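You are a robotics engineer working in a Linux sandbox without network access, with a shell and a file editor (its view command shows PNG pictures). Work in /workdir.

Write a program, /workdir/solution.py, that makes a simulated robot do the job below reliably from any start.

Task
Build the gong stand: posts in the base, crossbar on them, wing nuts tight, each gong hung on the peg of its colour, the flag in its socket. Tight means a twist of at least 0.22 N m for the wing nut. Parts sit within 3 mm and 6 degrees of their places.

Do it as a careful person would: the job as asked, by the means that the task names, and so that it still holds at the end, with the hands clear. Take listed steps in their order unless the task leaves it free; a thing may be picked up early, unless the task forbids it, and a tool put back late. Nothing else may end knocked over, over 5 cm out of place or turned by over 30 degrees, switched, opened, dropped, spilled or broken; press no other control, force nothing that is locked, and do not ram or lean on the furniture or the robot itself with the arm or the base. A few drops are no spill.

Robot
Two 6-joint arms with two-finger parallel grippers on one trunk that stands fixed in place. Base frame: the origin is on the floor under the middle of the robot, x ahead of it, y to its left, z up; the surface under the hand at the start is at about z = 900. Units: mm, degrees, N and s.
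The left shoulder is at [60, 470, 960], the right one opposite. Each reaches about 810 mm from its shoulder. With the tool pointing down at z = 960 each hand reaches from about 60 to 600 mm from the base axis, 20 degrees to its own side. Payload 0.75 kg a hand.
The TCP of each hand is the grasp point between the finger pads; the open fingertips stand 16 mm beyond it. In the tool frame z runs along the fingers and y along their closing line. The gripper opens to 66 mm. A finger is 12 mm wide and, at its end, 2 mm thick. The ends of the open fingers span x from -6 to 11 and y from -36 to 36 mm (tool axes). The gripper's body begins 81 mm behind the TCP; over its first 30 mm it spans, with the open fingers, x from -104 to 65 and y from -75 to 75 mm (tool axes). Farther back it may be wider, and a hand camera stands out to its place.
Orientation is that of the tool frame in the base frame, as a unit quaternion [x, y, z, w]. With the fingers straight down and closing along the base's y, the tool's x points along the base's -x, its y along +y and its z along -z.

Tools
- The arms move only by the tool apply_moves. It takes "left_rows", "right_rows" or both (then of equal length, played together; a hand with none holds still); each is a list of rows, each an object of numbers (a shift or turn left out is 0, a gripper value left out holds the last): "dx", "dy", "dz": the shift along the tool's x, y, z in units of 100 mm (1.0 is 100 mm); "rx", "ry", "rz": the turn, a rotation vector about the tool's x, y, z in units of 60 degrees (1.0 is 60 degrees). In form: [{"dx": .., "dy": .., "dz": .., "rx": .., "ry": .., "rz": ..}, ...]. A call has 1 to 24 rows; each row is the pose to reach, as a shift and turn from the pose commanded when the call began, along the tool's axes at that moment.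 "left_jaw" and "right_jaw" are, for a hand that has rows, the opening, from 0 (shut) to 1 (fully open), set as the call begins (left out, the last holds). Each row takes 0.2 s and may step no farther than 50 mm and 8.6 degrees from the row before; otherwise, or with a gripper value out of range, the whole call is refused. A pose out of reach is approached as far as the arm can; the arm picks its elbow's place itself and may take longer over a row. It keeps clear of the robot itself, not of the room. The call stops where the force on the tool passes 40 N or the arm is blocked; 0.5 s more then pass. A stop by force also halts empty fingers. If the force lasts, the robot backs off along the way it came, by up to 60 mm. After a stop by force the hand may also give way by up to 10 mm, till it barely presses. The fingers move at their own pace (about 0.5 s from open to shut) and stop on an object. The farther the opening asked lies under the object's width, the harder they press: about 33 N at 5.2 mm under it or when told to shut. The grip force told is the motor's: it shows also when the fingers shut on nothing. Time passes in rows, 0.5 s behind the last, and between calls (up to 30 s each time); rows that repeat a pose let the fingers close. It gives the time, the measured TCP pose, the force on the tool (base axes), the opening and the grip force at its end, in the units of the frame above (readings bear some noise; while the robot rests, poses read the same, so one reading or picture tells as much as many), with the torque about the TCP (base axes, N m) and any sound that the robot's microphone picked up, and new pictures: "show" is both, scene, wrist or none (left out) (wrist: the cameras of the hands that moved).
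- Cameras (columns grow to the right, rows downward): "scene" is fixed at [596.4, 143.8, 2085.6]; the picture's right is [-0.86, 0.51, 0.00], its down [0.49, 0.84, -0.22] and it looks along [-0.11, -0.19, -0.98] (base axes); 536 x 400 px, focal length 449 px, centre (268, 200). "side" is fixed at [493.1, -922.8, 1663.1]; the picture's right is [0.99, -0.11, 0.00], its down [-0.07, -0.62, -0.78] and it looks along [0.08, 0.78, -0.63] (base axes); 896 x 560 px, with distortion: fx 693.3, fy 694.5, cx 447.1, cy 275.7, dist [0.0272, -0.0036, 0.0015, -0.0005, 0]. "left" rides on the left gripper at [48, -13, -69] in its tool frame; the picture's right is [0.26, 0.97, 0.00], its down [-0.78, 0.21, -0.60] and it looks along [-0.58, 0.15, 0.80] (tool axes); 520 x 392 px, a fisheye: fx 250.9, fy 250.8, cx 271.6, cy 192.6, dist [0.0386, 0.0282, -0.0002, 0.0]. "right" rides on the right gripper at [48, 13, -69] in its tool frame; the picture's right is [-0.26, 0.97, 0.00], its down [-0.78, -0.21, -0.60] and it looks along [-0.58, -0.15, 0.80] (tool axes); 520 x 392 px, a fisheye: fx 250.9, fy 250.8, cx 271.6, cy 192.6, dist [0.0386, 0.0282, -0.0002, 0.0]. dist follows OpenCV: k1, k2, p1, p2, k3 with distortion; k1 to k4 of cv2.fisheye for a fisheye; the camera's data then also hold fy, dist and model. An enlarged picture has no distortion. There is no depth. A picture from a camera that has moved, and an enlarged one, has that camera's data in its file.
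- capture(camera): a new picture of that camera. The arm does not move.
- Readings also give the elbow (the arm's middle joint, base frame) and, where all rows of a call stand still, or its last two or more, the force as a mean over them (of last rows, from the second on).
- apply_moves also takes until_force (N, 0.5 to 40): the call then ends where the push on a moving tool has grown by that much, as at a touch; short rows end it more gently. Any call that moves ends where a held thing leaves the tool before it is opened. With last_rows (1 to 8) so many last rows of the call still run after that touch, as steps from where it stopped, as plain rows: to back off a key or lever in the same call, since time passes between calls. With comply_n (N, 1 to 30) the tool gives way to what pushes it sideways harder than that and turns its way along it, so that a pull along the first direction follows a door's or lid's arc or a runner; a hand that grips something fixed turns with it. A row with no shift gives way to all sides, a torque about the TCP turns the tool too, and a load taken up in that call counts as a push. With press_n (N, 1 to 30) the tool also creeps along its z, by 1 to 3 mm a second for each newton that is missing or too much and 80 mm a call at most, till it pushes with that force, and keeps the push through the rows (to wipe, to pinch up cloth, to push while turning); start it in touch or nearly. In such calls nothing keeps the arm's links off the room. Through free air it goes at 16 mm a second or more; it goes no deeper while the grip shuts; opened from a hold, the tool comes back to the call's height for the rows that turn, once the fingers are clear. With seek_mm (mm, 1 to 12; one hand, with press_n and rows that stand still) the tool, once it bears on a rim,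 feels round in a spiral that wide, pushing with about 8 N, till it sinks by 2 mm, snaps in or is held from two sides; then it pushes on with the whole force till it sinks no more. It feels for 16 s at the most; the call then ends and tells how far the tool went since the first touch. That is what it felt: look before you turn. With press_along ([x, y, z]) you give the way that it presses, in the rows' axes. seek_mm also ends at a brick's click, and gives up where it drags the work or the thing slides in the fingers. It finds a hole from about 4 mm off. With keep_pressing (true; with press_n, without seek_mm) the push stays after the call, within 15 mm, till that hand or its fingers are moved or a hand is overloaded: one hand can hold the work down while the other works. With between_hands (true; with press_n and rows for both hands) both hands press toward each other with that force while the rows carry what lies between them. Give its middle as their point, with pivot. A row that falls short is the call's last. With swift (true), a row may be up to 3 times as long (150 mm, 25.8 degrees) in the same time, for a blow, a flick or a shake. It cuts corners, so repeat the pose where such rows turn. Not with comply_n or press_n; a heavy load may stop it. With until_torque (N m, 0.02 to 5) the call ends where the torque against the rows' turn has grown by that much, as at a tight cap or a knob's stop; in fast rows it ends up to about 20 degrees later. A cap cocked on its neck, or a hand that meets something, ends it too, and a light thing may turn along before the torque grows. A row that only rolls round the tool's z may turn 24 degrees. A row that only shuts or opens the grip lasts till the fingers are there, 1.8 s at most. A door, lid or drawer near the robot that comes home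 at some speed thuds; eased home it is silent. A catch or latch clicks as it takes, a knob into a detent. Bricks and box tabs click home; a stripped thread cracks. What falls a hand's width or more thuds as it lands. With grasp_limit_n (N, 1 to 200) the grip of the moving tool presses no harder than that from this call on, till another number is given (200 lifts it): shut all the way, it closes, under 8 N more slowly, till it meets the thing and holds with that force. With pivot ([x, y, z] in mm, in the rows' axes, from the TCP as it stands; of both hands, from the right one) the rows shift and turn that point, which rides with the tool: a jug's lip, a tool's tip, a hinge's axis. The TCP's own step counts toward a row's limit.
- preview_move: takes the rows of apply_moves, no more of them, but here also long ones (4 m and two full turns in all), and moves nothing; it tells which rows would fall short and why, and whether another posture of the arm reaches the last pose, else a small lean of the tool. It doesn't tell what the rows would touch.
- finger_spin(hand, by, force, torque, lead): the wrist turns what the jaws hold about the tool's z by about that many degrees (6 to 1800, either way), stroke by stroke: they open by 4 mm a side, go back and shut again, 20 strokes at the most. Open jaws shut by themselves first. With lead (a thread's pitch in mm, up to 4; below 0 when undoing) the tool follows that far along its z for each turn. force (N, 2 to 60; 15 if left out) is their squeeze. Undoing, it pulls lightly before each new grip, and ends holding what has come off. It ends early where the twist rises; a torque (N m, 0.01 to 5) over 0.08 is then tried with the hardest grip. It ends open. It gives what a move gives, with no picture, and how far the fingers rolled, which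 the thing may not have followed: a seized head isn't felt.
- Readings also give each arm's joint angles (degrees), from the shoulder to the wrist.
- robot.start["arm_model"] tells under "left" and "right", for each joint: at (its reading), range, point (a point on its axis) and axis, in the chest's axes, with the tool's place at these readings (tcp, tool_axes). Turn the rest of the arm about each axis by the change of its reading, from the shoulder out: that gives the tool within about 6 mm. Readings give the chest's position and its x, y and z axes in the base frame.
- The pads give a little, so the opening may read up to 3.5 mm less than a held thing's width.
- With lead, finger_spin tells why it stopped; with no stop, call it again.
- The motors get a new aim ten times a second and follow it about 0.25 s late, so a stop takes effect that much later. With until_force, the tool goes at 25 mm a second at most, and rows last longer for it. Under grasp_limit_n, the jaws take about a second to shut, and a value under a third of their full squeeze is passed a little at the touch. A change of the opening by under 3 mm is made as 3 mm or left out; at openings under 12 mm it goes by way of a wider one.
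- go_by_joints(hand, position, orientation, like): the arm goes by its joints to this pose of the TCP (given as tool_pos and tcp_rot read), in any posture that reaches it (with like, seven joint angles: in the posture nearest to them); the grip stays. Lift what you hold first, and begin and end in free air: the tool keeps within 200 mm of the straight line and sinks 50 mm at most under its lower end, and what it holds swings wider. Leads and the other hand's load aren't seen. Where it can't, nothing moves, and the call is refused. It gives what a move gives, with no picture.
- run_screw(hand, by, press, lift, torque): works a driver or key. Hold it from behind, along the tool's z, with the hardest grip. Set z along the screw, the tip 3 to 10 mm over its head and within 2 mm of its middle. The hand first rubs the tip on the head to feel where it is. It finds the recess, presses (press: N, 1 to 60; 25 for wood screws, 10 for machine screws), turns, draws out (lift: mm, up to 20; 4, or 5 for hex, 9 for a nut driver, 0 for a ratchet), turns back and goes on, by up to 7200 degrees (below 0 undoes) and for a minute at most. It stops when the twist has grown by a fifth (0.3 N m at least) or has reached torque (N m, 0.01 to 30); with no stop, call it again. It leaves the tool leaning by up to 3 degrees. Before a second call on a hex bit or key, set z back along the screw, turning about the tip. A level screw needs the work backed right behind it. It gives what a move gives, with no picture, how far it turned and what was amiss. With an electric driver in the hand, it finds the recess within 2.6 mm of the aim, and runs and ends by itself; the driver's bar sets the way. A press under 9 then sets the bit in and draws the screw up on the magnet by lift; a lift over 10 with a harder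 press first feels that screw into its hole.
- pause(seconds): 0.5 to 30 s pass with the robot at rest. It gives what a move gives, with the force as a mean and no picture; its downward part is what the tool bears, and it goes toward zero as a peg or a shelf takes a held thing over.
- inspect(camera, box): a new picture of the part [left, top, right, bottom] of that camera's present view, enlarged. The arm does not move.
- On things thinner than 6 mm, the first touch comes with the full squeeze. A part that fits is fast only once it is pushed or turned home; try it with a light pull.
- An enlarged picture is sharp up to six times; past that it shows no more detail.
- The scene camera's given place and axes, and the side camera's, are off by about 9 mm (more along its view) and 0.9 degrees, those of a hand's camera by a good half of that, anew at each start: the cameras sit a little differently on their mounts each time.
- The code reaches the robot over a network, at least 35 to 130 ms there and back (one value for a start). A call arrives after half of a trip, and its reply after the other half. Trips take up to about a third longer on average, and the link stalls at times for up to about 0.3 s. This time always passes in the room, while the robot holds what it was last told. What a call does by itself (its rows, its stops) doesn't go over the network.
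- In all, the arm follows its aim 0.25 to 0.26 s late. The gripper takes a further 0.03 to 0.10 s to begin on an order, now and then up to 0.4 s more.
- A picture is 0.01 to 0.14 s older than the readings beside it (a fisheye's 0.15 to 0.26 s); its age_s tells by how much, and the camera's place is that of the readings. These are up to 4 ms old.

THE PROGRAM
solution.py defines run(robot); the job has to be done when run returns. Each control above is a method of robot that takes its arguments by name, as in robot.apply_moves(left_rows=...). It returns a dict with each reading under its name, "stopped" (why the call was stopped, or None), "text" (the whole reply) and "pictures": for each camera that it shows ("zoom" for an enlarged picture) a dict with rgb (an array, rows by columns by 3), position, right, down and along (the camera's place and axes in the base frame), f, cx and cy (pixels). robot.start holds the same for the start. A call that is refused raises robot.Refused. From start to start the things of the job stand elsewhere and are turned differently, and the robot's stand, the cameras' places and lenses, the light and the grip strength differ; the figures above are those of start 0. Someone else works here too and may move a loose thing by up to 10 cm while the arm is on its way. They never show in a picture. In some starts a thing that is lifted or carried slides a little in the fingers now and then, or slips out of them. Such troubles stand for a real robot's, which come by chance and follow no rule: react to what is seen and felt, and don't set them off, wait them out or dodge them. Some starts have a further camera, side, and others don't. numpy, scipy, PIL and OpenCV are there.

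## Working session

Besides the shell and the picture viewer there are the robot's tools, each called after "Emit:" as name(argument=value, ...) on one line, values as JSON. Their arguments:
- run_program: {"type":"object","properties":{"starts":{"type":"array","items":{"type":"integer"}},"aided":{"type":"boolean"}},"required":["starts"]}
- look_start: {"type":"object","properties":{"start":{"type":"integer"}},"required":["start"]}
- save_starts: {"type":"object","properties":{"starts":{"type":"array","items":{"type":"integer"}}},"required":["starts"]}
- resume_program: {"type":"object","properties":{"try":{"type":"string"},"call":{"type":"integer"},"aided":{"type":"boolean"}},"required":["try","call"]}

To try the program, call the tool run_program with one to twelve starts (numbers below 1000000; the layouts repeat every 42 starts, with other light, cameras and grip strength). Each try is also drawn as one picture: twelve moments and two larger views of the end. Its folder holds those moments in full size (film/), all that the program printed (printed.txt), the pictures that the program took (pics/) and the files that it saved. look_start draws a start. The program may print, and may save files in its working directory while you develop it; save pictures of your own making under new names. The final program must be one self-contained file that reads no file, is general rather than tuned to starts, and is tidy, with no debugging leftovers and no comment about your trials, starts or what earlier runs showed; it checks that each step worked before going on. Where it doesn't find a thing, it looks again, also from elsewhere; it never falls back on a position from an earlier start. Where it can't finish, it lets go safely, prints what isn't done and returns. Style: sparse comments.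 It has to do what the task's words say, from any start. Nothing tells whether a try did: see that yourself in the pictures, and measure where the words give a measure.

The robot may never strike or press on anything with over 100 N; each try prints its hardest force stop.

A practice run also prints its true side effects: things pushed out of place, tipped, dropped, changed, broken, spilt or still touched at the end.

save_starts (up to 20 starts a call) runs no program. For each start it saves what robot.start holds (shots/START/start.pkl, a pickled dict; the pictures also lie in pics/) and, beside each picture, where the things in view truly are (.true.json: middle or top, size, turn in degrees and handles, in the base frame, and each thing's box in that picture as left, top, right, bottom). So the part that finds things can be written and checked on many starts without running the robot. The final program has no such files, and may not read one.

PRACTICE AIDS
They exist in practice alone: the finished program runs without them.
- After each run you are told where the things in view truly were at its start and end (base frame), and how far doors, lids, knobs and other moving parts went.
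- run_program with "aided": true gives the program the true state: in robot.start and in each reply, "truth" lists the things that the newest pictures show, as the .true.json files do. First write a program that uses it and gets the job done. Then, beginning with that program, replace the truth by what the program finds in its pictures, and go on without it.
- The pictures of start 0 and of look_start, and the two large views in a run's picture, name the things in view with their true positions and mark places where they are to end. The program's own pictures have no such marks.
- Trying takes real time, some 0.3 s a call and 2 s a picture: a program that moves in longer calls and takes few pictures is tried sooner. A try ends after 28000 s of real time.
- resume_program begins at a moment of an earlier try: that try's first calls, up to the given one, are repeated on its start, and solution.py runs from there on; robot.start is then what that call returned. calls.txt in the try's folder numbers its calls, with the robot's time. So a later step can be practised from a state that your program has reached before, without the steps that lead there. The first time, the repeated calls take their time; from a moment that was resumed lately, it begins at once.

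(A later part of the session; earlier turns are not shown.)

```bash
cd /workdir; cat src/s60_handle.py
```

```text
# ---------------------------------------------------------------- looking, picking and passing

Hold = collections.namedtuple("Hold", "cost arm grip q W")


def joint_cost(a, b):
    return np.abs(a - b) @ (1, 1, 1, .5, .5, .3) / 100


def park(arm):
    q = np.array([25.0 * arm.side, -14, 96, 0, 95, 0])
    if np.abs(arm.q - q).max() > 4:
        arm.travel(q)


def go(arm, q):
    """Travels there; the other arm makes room if it has to."""
    other = arm.world.other(arm)
    if not other.held and arm.gaps(q, other.boxes(), arm.width, arm.load())[0] < 14:
        park(other)
    try:
        arm.travel(q)
    except NoWay:
        if other.held:
            raise
        park(other)
        arm.travel(q)


def vantage(arm, points, distances, cost_of, keep_off=(), count=4000):
    """A posture from which the arm's camera sees the points; cost_of rates ways from them to the camera and joints."""
    world, point = arm.world, points.mean(0)
    ways = unit(RNG.normal(size=(count, 3)) + unit(arm.stand[:3, 3] + 400 * Z - point))
    sight = unit(np.array([-.2, .06 * arm.side, 1]) + RNG.normal(size=(count, 3)) * .08)
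    spin = RNG.normal(size=(count, 3))
    bases = [np.stack([z, unit(np.cross(z, y)), unit(np.cross(z, np.cross(z, y)))], -1)
             for z, y in ((-ways, spin), (sight, Y))]
    W = np.tile(np.eye(4), (count, 1, 1))
    W[:, :3, :3] = bases[0] @ bases[1].swapaxes(1, 2)
    eyes = point + ways * RNG.uniform(*distances, (count, 1))
    W[:, :3, 3] = eyes - W[:, :3, :3] @ arm.camera.T[:3, 3]
    both, margin = arm.solve(W)
    k, branch = np.nonzero((margin > 3) & (W[:, 0, 3, None] > 190))
    q = both[k, branch]
    cost = cost_of(ways[k], q) + joint_cost(q, arm.q)
    boxes, screens = world.boxes(arm) + list(keep_off), world.screens(arm.name)
    screens = [(shape, T) for shape, T in screens if norm(T[:3, 3] - arm.W[:3, 3]) > 40]
    order = np.argsort(cost)[:300]
    best, least = None, np.inf
    for i in order[arm.gaps(q[order], boxes, arm.width, arm.load()) > 14][:25]:
        hidden = np.any([shape.hides(at(inv(T), eyes[k[i]]), at(inv(T), points), -1) for shape, T in screens], 0)
        if cost[i] + 10 * hidden.mean() < least:
            best, least = q[i], cost[i] + 10 * hidden.mean()
    if best is None:
        raise NoWay("no place for the %s camera" % arm.name)
    return best


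def calibrate(arm, marks):
    """Learns how the camera sits and how the joints' zeros are off; tells whether the pictures then agree."""
    world, shots = arm.world, []
    still = world.base, world.bar, world.gong_holder, world.post_holder
    for mark in marks:
        def cost_of(ways, q):
            fresh = [np.linalg.norm((q - seen) * (1, 1, 1, 1, 1, .4), axis=1) for seen, _, _ in shots]
            return 30 * np.maximum(.6 - ways[:, 2], 0) - np.min(fresh + [np.full(len(q), 100)], 0) / 20

        go(arm, vantage(arm, mark[None], (200, 300) if shots else (260, 340), cost_of))
        view = world.picture(arm.name)
        shots.append((arm.q, arm.reply, view))
        world.observe(view, arm.name, *still, slack=(3, 1), least=.37)
        for thing in still:
            world.observe(view, arm.name, thing, least=.55)
    # Only the fingers stay dark through all the pictures.
    fingers, brightest = copy.copy(view), np.max([view.image for _, _, view in shots], 0)
    fingers.maps, fingers.image = {}, np.maximum(brightest, .5 * np.median(brightest))
    fingers.rgb = fingers.image.astype(np.uint8)
    if not world.observe(fingers, arm.name, arm.tool, slack=(3, .1), least=.7):
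        return False
    agreeing = 0
    for _, reply, view in shots:
        arm.take_readings(reply)
        verdicts = [world.observe(view, arm.name, thing, least=.55) for thing in still]
        agreeing += verdicts.count(True) >= max(1, verdicts.count(False))
        view.maps.clear()
    return agreeing >= len(shots) - 1


def reaches(arm, tools, way, back=40):
    """The arm's joints at tool poses, backed off from them and moved along the way; and how awkward that is."""
    moved = tools.copy()
    moved[..., :3, 3] += way
    both, margin = arm.solve(np.stack([tools, backed(tools, back), moved], -3))
    margin, both = np.minimum(margin.min(-2), 40 - np.ptp(both, axis=-3).max(-1)), both.swapaxes(-2, -3)
    cost = 12 / (1 + np.abs(margin) / 4) + joint_cost(both[..., 0, :], arm.q) / 2
    return both, np.where(margin > 0, cost, np.inf)


def holds(arm, poses, way, grips, boxes, play, suits=lambda W: 0):
    """The grips with which an arm can have a thing at one of the poses, move it along the way, and come or go empty."""
    if not grips:
        return []
    tools = np.array(poses) @ np.array([grip.T for grip in grips])[:, None]
    both, costs = reaches(arm, tools, way)
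    both = both.reshape(len(grips), -1, 3, 6)
    blind = 8 * np.maximum(-tools[..., :3, 0] @ unit(way), 0)
    costs = (costs + (blind + [suits(W) for W in poses])[..., None]).reshape(len(grips), -1)
    widths, found = np.array([grip.width for grip in grips]), {}
    for rank, choice in enumerate(costs.argsort(1).T[:16]):
        wanted = np.isfinite(costs[np.arange(len(grips)), choice]) & [rank < 3 or k not in found for k in range(len(grips))]
        for width in set(widths[wanted]):
            i = np.flatnonzero(wanted & (widths == width))
            gap = np.full(len(i), np.inf)
            for mix, room in (((1, 0, 0), play), ((.7, .3, 0), play), ((0, 1, 0), play), ((0, 0, 1), 0)):
                free = gap > .5
                gap[free] = np.minimum(gap[free], arm.gaps(mix @ both[i[free], choice[i[free]]], boxes, width + room))
            for k, g in zip(i[gap > .5], gap[gap > .5]):
                hold = Hold(costs[k, choice[k]] + 14 / (1 + g) + grips[k].cost, arm, grips[k], both[k, choice[k], 0],
                            poses[choice[k] // 2])
                found[k] = min(hold, found.get(k, hold), key=COST)
    return sorted(found.values(), key=COST)


def can_share(kind, a, b):
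    """Whether two hands can hold a thing at once, the second coming in and the first going off."""
    if a.T[:3, 2] @ b.T[:3, 2] > .3:
        return False
    return (hand_cloud(round(b.width + PLAY)).gaps([backed(b.T, d) for d in (0, 20, 45)],
                                                   placed_boxes(hand_boxes(a.width), a.T)).min() > 1.5
            and hand_cloud(round(a.width + PLAY)).gaps([backed(a.T, d) for d in (0, 20, 45)],
                                                       placed_boxes(hand_boxes(b.width), b.T)).min() > 1.5)


def meeting(thing, giver, given, taker, taken, boxes, count=600):
    """Joints of both arms for passing a thing low over the bench, or None."""
    world = giver.world
    across = unit(given.T[:3, 2] - taken.T[:3, 2])
    R = (Rotation.from_rotvec(RNG.normal(size=(count, 3)) * .45).as_matrix() @ frame(-giver.side * Y, X)
         @ turns(2, RNG.uniform(0, 360, count)) @ frame(across, RNG.normal(size=3)).T)
    spot = world.base.centre + RNG.uniform((-170, -130, 60), (10, 130, 290), (count, 3))
    W = np.tile(np.eye(4), (count, 1, 1))
    W[:, :3, :3], W[:, :3, 3] = R, spot - R @ thing.kind.centre
    cost, joints = (spot[:, 2] - world.table) / 60 + np.maximum(80 - world.inland(spot), 0) / 15, []
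    for arm, grip in ((giver, given), (taker, taken)):
        both, costs = reaches(arm, W @ grip.T, 5 * Z, 60)
        cost = cost + costs.min(1)
        joints.append(both[np.arange(count), costs.argmin(1)])
    for order in np.array_split(np.argsort(cost)[:np.isfinite(cost).sum()], 6):
        order = order[thing.kind.cloud.gaps(W[order], boxes) > 14]
        for arm, grip, q in ((giver, given, joints[0]), (taker, taken, joints[1])):
            for k in (0, 1):
                order = order[arm.gaps(q[order, k], boxes, grip.width + PLAY) > 12]
        if len(order):
            return joints[0][order[0], 0], joints[1][order[0], 0]
    return None


def free_spots(world, thing, boxes, count=2500):
    """Poses in which a thing could lie on the bench, and how cramped it is there."""
    spots = RNG.uniform((230, -330, world.table + 2), (world.base.centre[0] + 60, 330, world.table + 2), (count, 3))
    poses = np.tile(np.eye(4), (count, 1, 1))
    poses[:, :3, :3], poses[:, :3, 3] = turns(2, RNG.uniform(0, 360, count)), spots
    poses = poses @ thing.kind.rests[0]
    room = np.min([box_distance(at(inv(T), spots), half) for T, half in boxes[1:]] + [world.inland(spots) - 15], 0)
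    good = np.flatnonzero(room > 12)
    good = good[thing.kind.cloud.gaps(poses[good], boxes[1:]) > 8]
    return poses[good], np.maximum(60 - room[good], 0) / 3


def relay(world, thing, starts, ends, boxes):
    """A first hold, and one to lay the thing down so that it can be taken up in a grip that ends the job."""
    poses, cramped = free_spots(world, thing, boxes)
    groups, total = [], cramped
    for group in (starts, ends):
        group = [h for h in group if len(poses) and
                 hand_cloud(round(h.grip.width + PLAY)).gaps(poses[0] @ h.grip.T, boxes[:1])[0] > 2][:24]
        if not group:
            return None
        total = total + np.min([h.cost + reaches(h.arm, poses @ h.grip.T, 30 * Z)[1].min(1) for h in group], 0)
        groups.append(group)
    options = []
    for k in np.argsort(total)[:min(40, np.isfinite(total).sum())]:
        downs, ups = ([(h.cost + there.cost, h, there) for arm in world.arms for there in
                       holds(arm, [poses[k]], 30 * Z, [h.grip for h in group if h.arm is arm], boxes, PLAY)
                       for h in group if h.arm is arm and h.grip is there.grip] for group in groups)
        options += [(cost + min(map(COST, ups)) + cramped[k], a, b) for cost, a, b in downs if ups]
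        if len(options) > 8:
            break
    return min(options, key=COST)[1:] if options else None


def plan(world, thing, goals, way, lift, suits):
    """The hold of a thing where it is now, and the next: at a goal, in the other hand or on a free spot."""
    boxes, kind = world.fixed_boxes([thing]), thing.kind
    holder = next((arm for arm in world.arms if arm.held is thing), None)
    if holder:
        starts = [Hold(0.0, holder, Grip(inv(thing.W) @ holder.W, holder.grip.width), holder.q, thing.W)]
    else:
        starts = sorted((h for arm in world.arms for h in holds(arm, [thing.W], lift, kind.grips, boxes, PLAY)), key=COST)
    ends = sorted((h for arm in world.arms for h in
                   holds(arm, goals, way, kind.grips + [h.grip for h in starts if arm is holder], boxes, 6, suits)), key=COST)
    chains = [(a.cost + b.cost - a.grip.cost, a, b) for a in starts for b in ends if a.arm is b.arm and a.grip is b.grip]
    passable = kind.size > 50
    chains += [(a.cost + b.cost + 25, a, b) for a in starts for b in ends
               if passable and a.arm is not b.arm and a.grip.T[:3, 2] @ b.grip.T[:3, 2] < .3]
    for _, a, b in sorted(chains, key=COST)[:1500]:
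        if a.arm is b.arm or can_share(kind, a.grip, b.grip) and meeting(thing, a.arm, a.grip, b.arm, b.grip, boxes):
            return a, b
    for a, b in sorted(itertools.product(starts[:8], ends[:8]), key=lambda pair: pair[0].cost + pair[1].cost):
        helper = world.other(a.arm)
        for grip in kind.grips if a.arm is b.arm and passable else ():
            if (grip.cost < 10 and can_share(kind, a.grip, grip) and can_share(kind, grip, b.grip)
                    and meeting(thing, a.arm, a.grip, helper, grip, boxes)
                    and meeting(thing, helper, grip, b.arm, b.grip, boxes)):
                return a, Hold(0.0, helper, grip, None, None)
    return relay(world, thing, starts, ends, boxes)


def close_on(arm, thing, grip):
    """Comes the last way in, shuts the fingers and checks that the thing is between them."""
    world = arm.world
    arm.line(backed(thing.W @ grip.T, 22))
    arm.settle(backed(thing.W @ grip.T, 22), 1.5)
    if world.look(arm.name, [thing])[0] is False:
        arm.line(backed(arm.W, 30))
        raise Lost(thing)
    W = thing.W @ grip.T
    arm.line(W, 6)
    arm.settle(W, .9, tries=4)
    if grip.skims and hand_cloud(round(arm.width)).gaps(W, world.fixed_boxes([thing]))[0] < 2.5:
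        arm.line(shifted(W, -1.5 * Z), touching=True)
    arm.set_jaw(0)
    if not -grip.yields < arm.width - grip.width < 2.5:
        arm.set_jaw(grip.width + PLAY)
        arm.line(backed(arm.W, 40))
        raise Lost(thing)
    arm.grip = grip._replace(width=arm.width)


def reach_for(hold, thing):
    arm, grip = hold.arm, hold.grip
    arm.set_jaw(grip.width + PLAY)
    go(arm, arm.nearest(backed(thing.W @ grip.T, 40), hold.q))
    if not any(arm.world.look(arm.name, [thing], slacks=[(2, 3)])):
        raise Lost(thing)
    close_on(arm, thing, grip)


def take_over(arm, thing):
    """From now on the thing rides in this hand, centred between its pads."""
    pinch = arm.W @ pose((4.5, 0, 10))
    thing.attach(arm.tool)
    thing.loosen((.4, 1, .4, 2, 1.5, 2), pinch)
    rest = arm.W @ inv(arm.grip.T)
    arm.world.beliefs.tell(Marker(thing, inv(rest) @ pinch), arm.tool, pinch, (9, .3, 9, 2.5, 30, 2.5))
    arm.held, thing.mounted = thing, False


def pick(hold, thing, lift):
    arm, support = hold.arm, thing.parent
    reach_for(hold, thing)
    take_over(arm, thing)
    arm.line(shifted(arm.W, lift), 6, touching=True)
    if support:
        support.loosen((1, 1, 0, 0, 0, .7))
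    check_held(arm)


def check_held(arm):
    """Measures anew how the thing sits in the fingers, as it may have slid."""
    world, thing = arm.world, arm.held
    for slide in (1.5, 4, 8):
        thing.loosen(slide * np.array([1, .05, 1, .3, 2, .3]), arm.W @ pose((4.5, 0, 10)))
        if world.look(arm.name, [thing], slacks=[(1, 1)])[0] is not False:
            return
    if not world.look("scene", [thing])[0]:
        raise Slipped(arm)


def let_go(arm, clear=45):
    thing, arm.held = arm.held, None
    if thing.parent is arm.tool:
        thing.attach(None)
    arm.set_jaw(arm.width + 10)
    with contextlib.suppress(NoWay):
        arm.line(backed(arm.W, clear))


def put_down(hold):
    arm = hold.arm
    thing, world = arm.held, arm.world
    go(arm, arm.nearest(shifted(hold.W, 30 * Z) @ inv(thing.W) @ arm.W, hold.q))
    check_held(arm)
    W = hold.W @ inv(thing.W) @ arm.W
    arm.line(W, 6)
    arm.settle(W, 1.2, tries=3)
    let_go(arm)
    thing.loosen((2, 2, 2, 4, 4, 4), pose(thing.centre))
    world.lay(thing)
    if not world.look(arm.name, [thing])[0]:
        raise Lost(thing)


def pass_to(taker, grip, thing):
    world = taker.world
    giver = world.other(taker)
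    given = giver.grip._replace(T=inv(thing.W) @ giver.W)
    joints = meeting(thing, giver, given, taker, grip, world.fixed_boxes(), 3000)
    if not joints:
        raise Trouble("no room to pass the %s" % thing.name)
    if taker.gaps(taker.q, giver.boxes(joints[0]), taker.width)[0] < 14:
        park(taker)
    go(giver, joints[0])
    check_held(giver)
    taker.set_jaw(grip.width + PLAY)
    taker.travel(taker.nearest(backed(thing.W @ grip.T, 60), joints[1]))
    world.look(taker.name, [thing], slacks=[(2, 2), (4, 4)])
    try:
        close_on(taker, thing, grip)
    except Lost:
        raise Trouble("the %s hand missed the %s" % (taker.name, thing.name))
    take_over(taker, thing)
    let_go(giver, 55)
    check_held(taker)


def pushes(world, thing, boxes):
    """Shifts along the bench that are free for a thing, and how cramped it would lie after them."""
    shifts = np.array([length * rot(Z, a) @ X for a in range(0, 360, 15) for length in (30, 50, 75)])
    sweep = np.array([[shifted(thing.W, share * shift + 2 * Z) for share in (.25, .5, .75, 1)] for shift in shifts])
    need = min(thing.kind.cloud.gaps(shifted(thing.W, 2 * Z), boxes)[0] - .7, 1)
    ends = thing.centre + shifts
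    free = (thing.kind.cloud.gaps(sweep, boxes).reshape(-1, 4).min(1) > need) & (
        world.inland(ends) > min(world.inland(thing.centre) + 5, 25))
    room = np.min([box_distance(at(inv(T), ends + 50 * Z), half) for T, half in boxes] + [np.full(len(ends), 80)], 0)
    cost = (np.maximum(60 - world.inland(ends), 0) - room) / 3 - thing.kind.cloud.gaps(sweep[:, -1], boxes)
    return shifts[free], cost[free]


def rake(world, thing, count=20000):
    """Draws a thing that no grip reaches into the open: the fingertips push it from behind, or bear on it if flat."""
    boxes, points = world.fixed_boxes([thing]), at(thing.W, thing.kind.points)
    shifts, cramped = pushes(world, thing, boxes[1:])
    floor, height, options = points[:, 2].min(), np.ptp(points[:, 2]), []
    for arm, width, on_top in itertools.product(world.arms, (0, 14), {False, height < 12}) if len(shifts) else ():
        k = RNG.integers(len(shifts), size=count)
        ahead, W = unit(shifts[k]), np.tile(np.eye(4), (count, 1, 1))
        lean, towards, roll = RNG.uniform((0, 0, 0), (55, 360, 360), (count, 3)).T
        W[:, :3, :3] = turns(2, towards) @ turns(1, 180 - lean) @ turns(2, roll)
        tips = box_points((-.3, 9.4), (-width / 2 - 2.6, width / 2 + 2.6), [16]) @ W[:, :3, :3].swapaxes(1, 2)
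        lowest = tips[np.arange(count), tips[..., 2].argmin(1)]
        if on_top:
            face = points[points[:, 2] > floor + height / 2]
            W[:, :3, 3] = .7 * face[RNG.integers(len(face), size=count)] + .3 * face.mean(0) - lowest + Z
        else:
            W[:, :3, 3] = thing.centre - ahead * RNG.uniform(6, thing.kind.size / 2 + 10, (count, 1)) - tips.mean(1)
            W[:, 2, 3] = floor + np.clip(height / 3 - 1, .3, 4) - lowest[:, 2]
        cost = cramped[k] + 6 * on_top + lean / 10 + np.ptp(tips[..., 2], axis=1) + 5 * (not width)
        cost += 6 * np.abs((W[:, :3, 1] * ahead).sum(1))
        both, costs = reaches(arm, W, shifts[k])
        cost, q = cost + costs.min(1), both[np.arange(count), costs.argmin(1)]
        order = np.argsort(cost)[:min(4000, np.isfinite(cost).sum())]
        if not on_top:
            gap = hand_cloud(width).gaps(W[order], thing.boxes)
            order = order[(gap > 2) & (gap < 7)]
            order = order[arm.gaps(q[order, 1], thing.boxes, width) > 2]
        for mix in ((1, 0, 0), (0, 0, 1), (.5, 0, .5), (0, 1, 0)):
            order = order[arm.gaps(mix @ q[order], boxes, width) > .5]
        options += [(cost[i], arm, width, q[i, 0], inv(thing.W) @ W[i], shifts[k[i]], on_top) for i in order[:1]]
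    if not options:
        raise Trouble("no hand gets at the %s" % thing.name)
    _, arm, width, q, T, shift, on_top = min(options, key=COST)
    arm.set_jaw(width)
    go(arm, arm.nearest(backed(thing.W @ T, 40), q))
    arm.line(backed(thing.W @ T, 22))
    world.look(arm.name, [thing])
    W = thing.W @ T
    arm.line(W, 6)
    arm.settle(W, .9, tries=4)
    W = shifted(W, -Z * (5 if on_top else 1.5 * (height < 8)))
    arm.line(W, touching=True)
    arm.line(shifted(W, shift), 6, W, touching=True)
    thing.put(shifted(thing.W, shift), 6 * [5])
    arm.line(backed(shifted(arm.W, 4 * Z - 4 * unit(shift)), 30), touching=True)
    raise Lost(thing)


def bring(world, thing, goals, way, lift, suits=lambda W: 0):
    """Gets a thing into a hand that can put it at one of the goals; returns that hold."""
    for _ in range(7):
        holds_ = plan(world, thing, goals, way, lift, suits)
        if not holds_:
            if thing.parent is None:
                rake(world, thing)
            break
        now, then = holds_
        if now.arm.held is not thing:
            pick(now, thing, lift)
        elif then.arm is not now.arm:
            pass_to(then.arm, then.grip, thing)
        elif any(then.W is goal for goal in goals):
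            return then
        else:
            put_down(then)
    raise Trouble("the %s can't be brought to its place" % thing.name)
```

```bash
cd /workdir; cat src/s70_join.py src/s75_nuts.py
```

```text
# ---------------------------------------------------------------- putting a held thing into its seat

def headroom(thing):
    return 15 + thing.kind.size / 15


class Seat:
    """The place of a held thing. It goes in against the way out, and at the entry each tip meets its target's rim."""

    def __init__(self, hold, goal, out, entry, tips, parent, sinks=0.0, within=4.0):
        self.arm, self.thing, self.world = hold.arm, hold.arm.held, hold.arm.world
        self.goal, self.way, self.entry = goal, goal()[:3, :3].T @ out, entry
        self.targets, self.tips = list(tips), np.array(list(tips.values()), float)
        self.eyes, self.posture, self.tried = [], hold.q, []
        self.thing.place = Place(parent, inv(parent.W) @ shifted(goal(), -sinks * Z), self.tips, within)

    @property
    def out(self):
        return self.goal()[:3, :3] @ self.way

    @property
    def mouths(self):
        return at(self.goal(), self.tips) + self.entry * self.out

    def tool(self, height, aside=0.0):
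        return shifted(self.goal(), height * self.out + aside) @ inv(self.thing.W) @ self.arm.W

    def misses(self):
        return at(self.thing.W, self.tips) - at(self.goal(), self.tips)

    def height(self):
        return (self.misses() @ self.out).max()

    def doubts(self):
        return [self.world.beliefs.doubt(self.thing, target, mouth, self.out)
                for target, mouth in zip(self.targets, self.mouths)]

    def watch(self):
        """Brings the other hand's camera to a side from which it adds the most."""
        arm, helper = self.arm, self.world.other(self.arm)
        mouth = min(self.mouths, key=lambda p: norm(p - helper.stand[:3, 3]))
        blind = max(self.doubts(), key=COST)[1] if self.tried else unit(arm.camera.W[:3, 3] - mouth)
        later = [self.tool(self.entry), self.tool(0), backed(self.tool(0), 50)]
        keep_off = [b for W in later for b in arm.boxes(arm.nearest(W, arm.q), arm.width + PLAY)]
        keep_off += placed_boxes(self.thing.kind.boxes, self.goal())

        def cost_of(ways, _):
            stale = sum(np.maximum(ways @ way - .9, 0) for way in self.tried)
            return 8 * (ways @ blind) ** 2 + 12 * (ways @ self.out - .3) ** 2 + 40 * stale

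        self.eyes = [arm.name] + ["scene"] * (len(self.tips) > 1)
        try:
            go(helper, vantage(helper, mouth + box_points(*3 * [(-12, 0, 12)]), (150, 340), cost_of, keep_off))
            self.eyes.append(helper.name)
            self.tried.append(unit(helper.camera.W[:3, 3] - mouth))
        except NoWay:
            park(helper)
            self.eyes = [arm.name, "scene"]

    def look(self, size=24):
        world = self.world
        for target, mouth, tip in zip(self.targets, self.mouths, self.tips):
            points = np.r_[mouth + box_points(*3 * [(-size, size)]), [at(self.thing.W, tip)]]
            things = [world.bar] * (world.bar.mounted and target in world.posts) + [target, self.thing]
            seen = [world.look(eye, things, points, 3)[-2:] for eye in self.eyes]
            for thing, verdicts in zip((target, self.thing), zip(*seen)):
                if False in verdicts and True not in verdicts and not world.sight(thing, self.eyes):
                    raise Slipped(self.arm) if thing is self.arm.held else Lost(thing)

    def hover(self, height, within=.5, aside=0.0):
        low = self.entry + 2 - (self.misses() @ self.out).min()
        if height > self.entry and low > 4:
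            self.arm.line(shifted(self.arm.W, (low + 2) * self.out), 6, touching=True)
        W = self.tool(height, aside)
        self.arm.line(W, 8)
        self.arm.settle(W, within, at(inv(self.arm.W) @ self.thing.W, self.tips.mean(0)), self.out)

    def feel_round(self, height, radius):
        side = frame(self.out, (1, 1, 1))[:, 0]
        ring = [self.tool(height, radius * rot(self.out, a) @ side) for a in range(0, 361, 45)]
        self.arm.play(self.arm.path_through(ring + 2 * [self.tool(height)]), touching=True)

    def touched(self):
        self.world.jostle()
        self.thing.loosen((.3, .05, .3, .5, 1, .5), self.arm.W @ pose((4.5, 0, 10)))
        self.look()

    def enter(self, depth=9):
        """Lines up at the rim by sight and goes in; where it bears on the rim, it feels round."""
        arm = self.arm
        go(arm, arm.nearest(self.tool(self.entry + headroom(self.thing)), self.posture))
        check_held(arm)
        self.watch()
        self.look()
        self.hover(self.entry + 6, 1.5)
        self.look()
        for attempt in range(6):
            if attempt == 3 or attempt < 2 and max(self.doubts(), key=COST)[0] > 1.1:
                self.hover(self.entry + 6, 1.5)
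                self.watch()
                self.look()
            self.hover(self.entry + 2.5)
            arm.line(self.tool(self.entry - depth), 5, touching=True)
            if attempt:
                self.feel_round(self.entry - depth, 1 + attempt * .7)
            self.touched()
            if self.height() < self.entry - 3.5:
                return
        self.hover(self.entry + headroom(self.thing), 3)
        raise Trouble("the %s doesn't go in" % self.thing.name)

    def push_home(self):
        for attempt in range(3):
            for height in (0, -3, -7, -12):
                if self.height() > .6 or not height:
                    self.arm.line(self.tool(height), 6, touching=True)
            if attempt:
                self.feel_round(-8, 2 * attempt)
            self.touched()
            if self.height() < 2:
                self.arm.line(self.tool(self.height()), touching=True)
                return
        self.arm.line(self.tool(self.entry + 15), 6, touching=True)
        raise Trouble("the %s sticks" % self.thing.name)

    def probe(self):
        """Makes sure by feel that the seat bears the thing."""
        self.arm.line(self.tool(-7), 5, touching=True)
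        if self.height() < -3.5:
            self.arm.line(self.tool(self.entry + 20), 6, touching=True)
            self.world.base.loosen((5, 5, 0, 0, 0, 1))
            self.arm.tool.loosen((3, 3, 3, .5, .5, .5))
            raise Lost(self.targets[0])
        self.arm.line(self.tool(self.height()), touching=True)

    def release(self, sigmas):
        """Lets go, and checks that the thing stays in its place."""
        thing = self.thing
        let_go(self.arm)
        thing.attach(thing.place.parent)
        self.world.jostle()
        thing.loosen(sigmas, thing.W @ pose(self.tips.mean(0)))
        self.look(45)
        thing.mounted = thing.in_place()
        if not thing.mounted:
            raise Trouble("the %s didn't stay in its place" % thing.name)


def fetch(world, thing, target, places, out, entry, tip=(0, 0, 0), suits=lambda W: 0, **how):
    """Takes a thing to one of its places on the target; gives the seat."""
    goals = [target.W @ place for place in places]
    hold = bring(world, thing, goals, (entry + headroom(thing)) * out, 35 * (out if thing.parent is target else Z), suits)
    place = next(place for place, goal in zip(places, goals) if goal is hold.W)
    return Seat(hold, lambda: target.W @ place, out, entry, {target: tip}, target, **how)


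def turned(point, step):
    return [pose(point, rot(Z, a)) for a in range(0, 360, step)]


def set_post(world, post, x):
    seat = fetch(world, post, world.base, turned((x, 0, 8), 90), Z, 26)
    seat.enter()
    seat.push_home()
    seat.release((.5, .5, 1, 1, 1, 1))


def lay_bar(world):
    def goal():
        a, b = (at(post.W, SHOULDER * Z) for post in world.posts)
        across = np.cross(Z, b - a)
        return pose((a + b) / 2, frame(np.cross(b - a, across), across))

    hold = bring(world, world.bar, [goal()], (26 + headroom(world.bar)) * Z, 30 * Z)
    seat = Seat(hold, goal, Z, 26, {post: (x, 0, 0) for post, x in zip(world.posts, (-SPAN, SPAN))}, world.base)
    seat.enter()
    seat.push_home()
    seat.release((.5, .5, 1, 1, 1, 1))


def start_nut(world, nut, post):
    seat = fetch(world, nut, post, turned(132 * Z, 15), Z, 6, sinks=3, within=5.5)
    seat.enter(8)
    seat.probe()
    seat.release((.3, .3, 1, 1, 1, 3))


def hang_gong(world, colour):
    bar, gong, hole = world.bar, world.gongs[colour], GONG_WIDTH[colour] + 16
    seat = fetch(world, gong, bar, turned((world.pegs[colour], -25, 7 - hole), 180), -bar.W[:3, 1], 12, hole * Z, sinks=3.2)
    seat.enter(12)
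    seat.hover(0, .7, -3.2 * Z)
    seat.release((.5, 1, .5, 3, 3, 5))


def set_flag(world):
    bar = world.bar
    seat = fetch(world, world.flag, bar, turned(14 * Z, 30), Z, 13.5,
                 suits=lambda W: 60 * (angle(W[:3, 0], bar.W[:3, 0]) > 10))
    seat.enter()
    seat.push_home()
    seat.release((.5, .5, 1, 2, 2, 3))
# ---------------------------------------------------------------- tightening the wing nuts

SEATED = SHOULDER + 14
FORK = 19
TIGHT = .38


def fork_pose(arm, centre, yaw, tilt):
    """The fingertips on both sides of a point, with the tool leaning toward the shoulder."""
    outward = unit((centre - arm.stand[:3, 3]) * (1, 1, 0))
    R = rot(np.cross(outward, Z), tilt) @ frame(-Z, rot(Z, yaw) @ X)
    return pose(centre - R @ (4, 0, 16), R)


def least_tilt(arm, centre):
    tilts = np.arange(0, 46, 3)
    poses = np.array([fork_pose(arm, centre, 0, tilt) @ pose((4, 0, 0)) for tilt in tilts])
    spare = arm.chain.solve(inv(arm.foot.W) @ poses)[1]
    return float(np.interp(12, spare, tilts))


def draw_near(arm, post):
    """Slides one end of the stand toward the arm, till the hand can stand nearly upright over its nut."""
    world, base = arm.world, arm.world.base
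    far = next(other for other in world.posts if other is not post).W[:3, 3]
    stud = at(post.W, (SEATED + 12) * Z)
    boxes = world.fixed_boxes([thing for thing in world.things if thing.rides_on(base)])[1:]
    need = min(base.kind.cloud.gaps(base.W, boxes)[0] - 1, 5)
    options = []
    for turn, slide in itertools.product(range(-20, 21, 2), range(-30, 31, 10)):
        d = np.r_[slide * base.W[:3, 0], 0, 0, turn]
        way = [twist(share * d, far) for share in np.linspace(.2, 1, 5)]
        cost = 10 * max(least_tilt(arm, at(way[-1], stud)) - 11, 0) + 2 * abs(turn) + abs(slide)
        if base.kind.cloud.gaps([move @ base.W for move in way], boxes).min() > need:
            options.append((cost, way))
    way = min(options, key=lambda option: option[0])[1]
    shift = at(way[-1], stud) - stud
    if norm(shift) < 8:
        return
    grips = [grip for grip in post.kind.grips if at(grip.T, (4.5, 0, 9))[2] < 70]
    found = holds(arm, [post.W], shift, grips, world.fixed_boxes([post]), PLAY)
    if not found:
        raise Trouble("no grip to draw the stand near")
    reach_for(min(found, key=lambda h: h.cost + at(h.grip.T, (4.5, 0, 9))[2] / 3), post)
    start = arm.W
    arm.play(arm.path_through([between(start, way[-1] @ start, t) for t in eased(12)]), touching=True)
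    arm.set_jaw(arm.width + PLAY)
    moved = untwist(arm.W @ inv(start), stud)
    base.T = twist(moved * (1, 1, 0, 0, 0, 1), stud) @ base.T
    base.loosen((3, 3, 0, 0, 0, 3), pose(stud))
    arm.line(backed(arm.W, 45))
    world.jostle()
    if not world.sight(base, ("scene", arm.name)):
        raise Lost(base)
    world.look("scene", [world.bar])
    world.look(arm.name, [base, post])


def turn_fork(arm, fork, span):
    """One stroke; gives how far it went, and whether it ended because the nut bears."""
    start, back = arm.W, 0.0
    for _ in range(8):
        path = arm.path_through([fork(a) for a in np.linspace(back, span, int((span - back) / 7) + 3)[1:]])
        stopped = arm.play(path, touching=True, until_torque=.15)
        back = (yaw_of(start[:3, 1]) - yaw_of(arm.W[:3, 1]) + 5) % 360 - 5 if stopped else span
        if stopped:
            back += 4
            arm.line(fork(back), touching=True)
        if arm.wrench[5] > .14 or back > span - 5 or norm(arm.wrench[:3]) > 14:
            break
    return back, arm.wrench[5] > .14


def pull_tight(arm, centre):
    """Pinches the boss as well and turns on about the stud in small steps; gives the turn and the twist that it met."""
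    start, turn = shifted(arm.W, -2 * Z), 0
    arm.line(start, touching=True)
    arm.set_jaw(0)
    while arm.wrench[5] < TIGHT and turn < 48 and arm.q[5] < arm.chain.high[5] - 7 and arm.width < FORK + 3:
        turn += 3
        arm.line(twist(np.r_[0, 0, 0, 0, 0, -turn], centre) @ start, touching=True)
    return turn, arm.wrench[5]


def tighten(world, nut, post):
    """Runs a nut down by its wings, the fingers standing beside its boss like a fork, till the twist is reached."""
    arm = min(world.arms, key=lambda arm: norm(post.centre - arm.stand[:3, 3]))
    for _ in range(2):
        if least_tilt(arm, at(post.W, (SEATED + 12) * Z)) > 14:
            draw_near(arm, post)

    def fork(back, up=0.0):
        centre = at(nut.W, 7 * Z) + up * Z
        return fork_pose(arm, centre, yaw - back, least_tilt(arm, centre + 5 * Z))

    def first_posture(up):
        centre, wings = at(nut.W, 7 * Z) + up * Z, yaw_of(nut.W[:3, 0])
        options = [(q, a) for a in (wings + 80, wings + 260)
                   for q in arm.solve(fork_pose(arm, centre, a, least_tilt(arm, centre + 5 * Z)))[0]
                   if abs(q[3]) < 90 and q[5] > arm.chain.low[5] + 6]
        return min(options, key=lambda option: option[0][5])

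    def see():
        near = at(nut.W, box_points((-25, 25), (-25, 25), (-40, 25)))
        if False in world.look(arm.name, [post, world.bar], near, 3):
            world.base.loosen((2, 2, 0, 0, 0, 3), nut.W)
            if not world.sight(world.base, ("scene",)):
                raise Lost(world.base)
            world.look(arm.name, [post, world.bar], near, 3)
        if not world.sight(nut, (arm.name,)):
            raise Lost(nut)

    arm.set_jaw(50)
    q, yaw = first_posture(35)
    go(arm, q)
    see()
    for _ in range(20):
        q, yaw = first_posture(6)
        arm.play(joint_path(arm.q, q, 4 + int(np.abs(q - arm.q).max() / 22)), swift=True)
        see()
        arm.line(fork(0))
        arm.settle(fork(0), 1.2, tries=4)
        arm.set_jaw(FORK)
        back, bears = turn_fork(arm, fork, arm.chain.high[5] - 12 - arm.q[5])
        more, torque = pull_tight(arm, nut.W[:3, 3]) if bears else (0, 0)
        turn = max(back + more + (yaw_of(nut.W[:3, 0]) + 45 - yaw + 90) % 180 - 90, 0)
        arm.line(shifted(arm.W, 2 * Z), touching=True, jaw=42)
        nut.T = nut.T @ pose((0, 0, -turn / 360), rot(Z, -turn))
        nut.loosen((.3, .3, .2, .7, .7, 12))
        world.jostle()
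        arm.line(fork(back + more - 10, 35 if torque > TIGHT else 6), jaw=50)
        if torque > TIGHT:
            see()
            if at(inv(world.bar.W), nut.W[:3, 3])[2] > SEATED - SHOULDER + 2.5:
                raise Trouble("a wing nut binds before it is down")
            world.tight.append(nut)
            return
    raise Trouble("a wing nut doesn't come tight")
```

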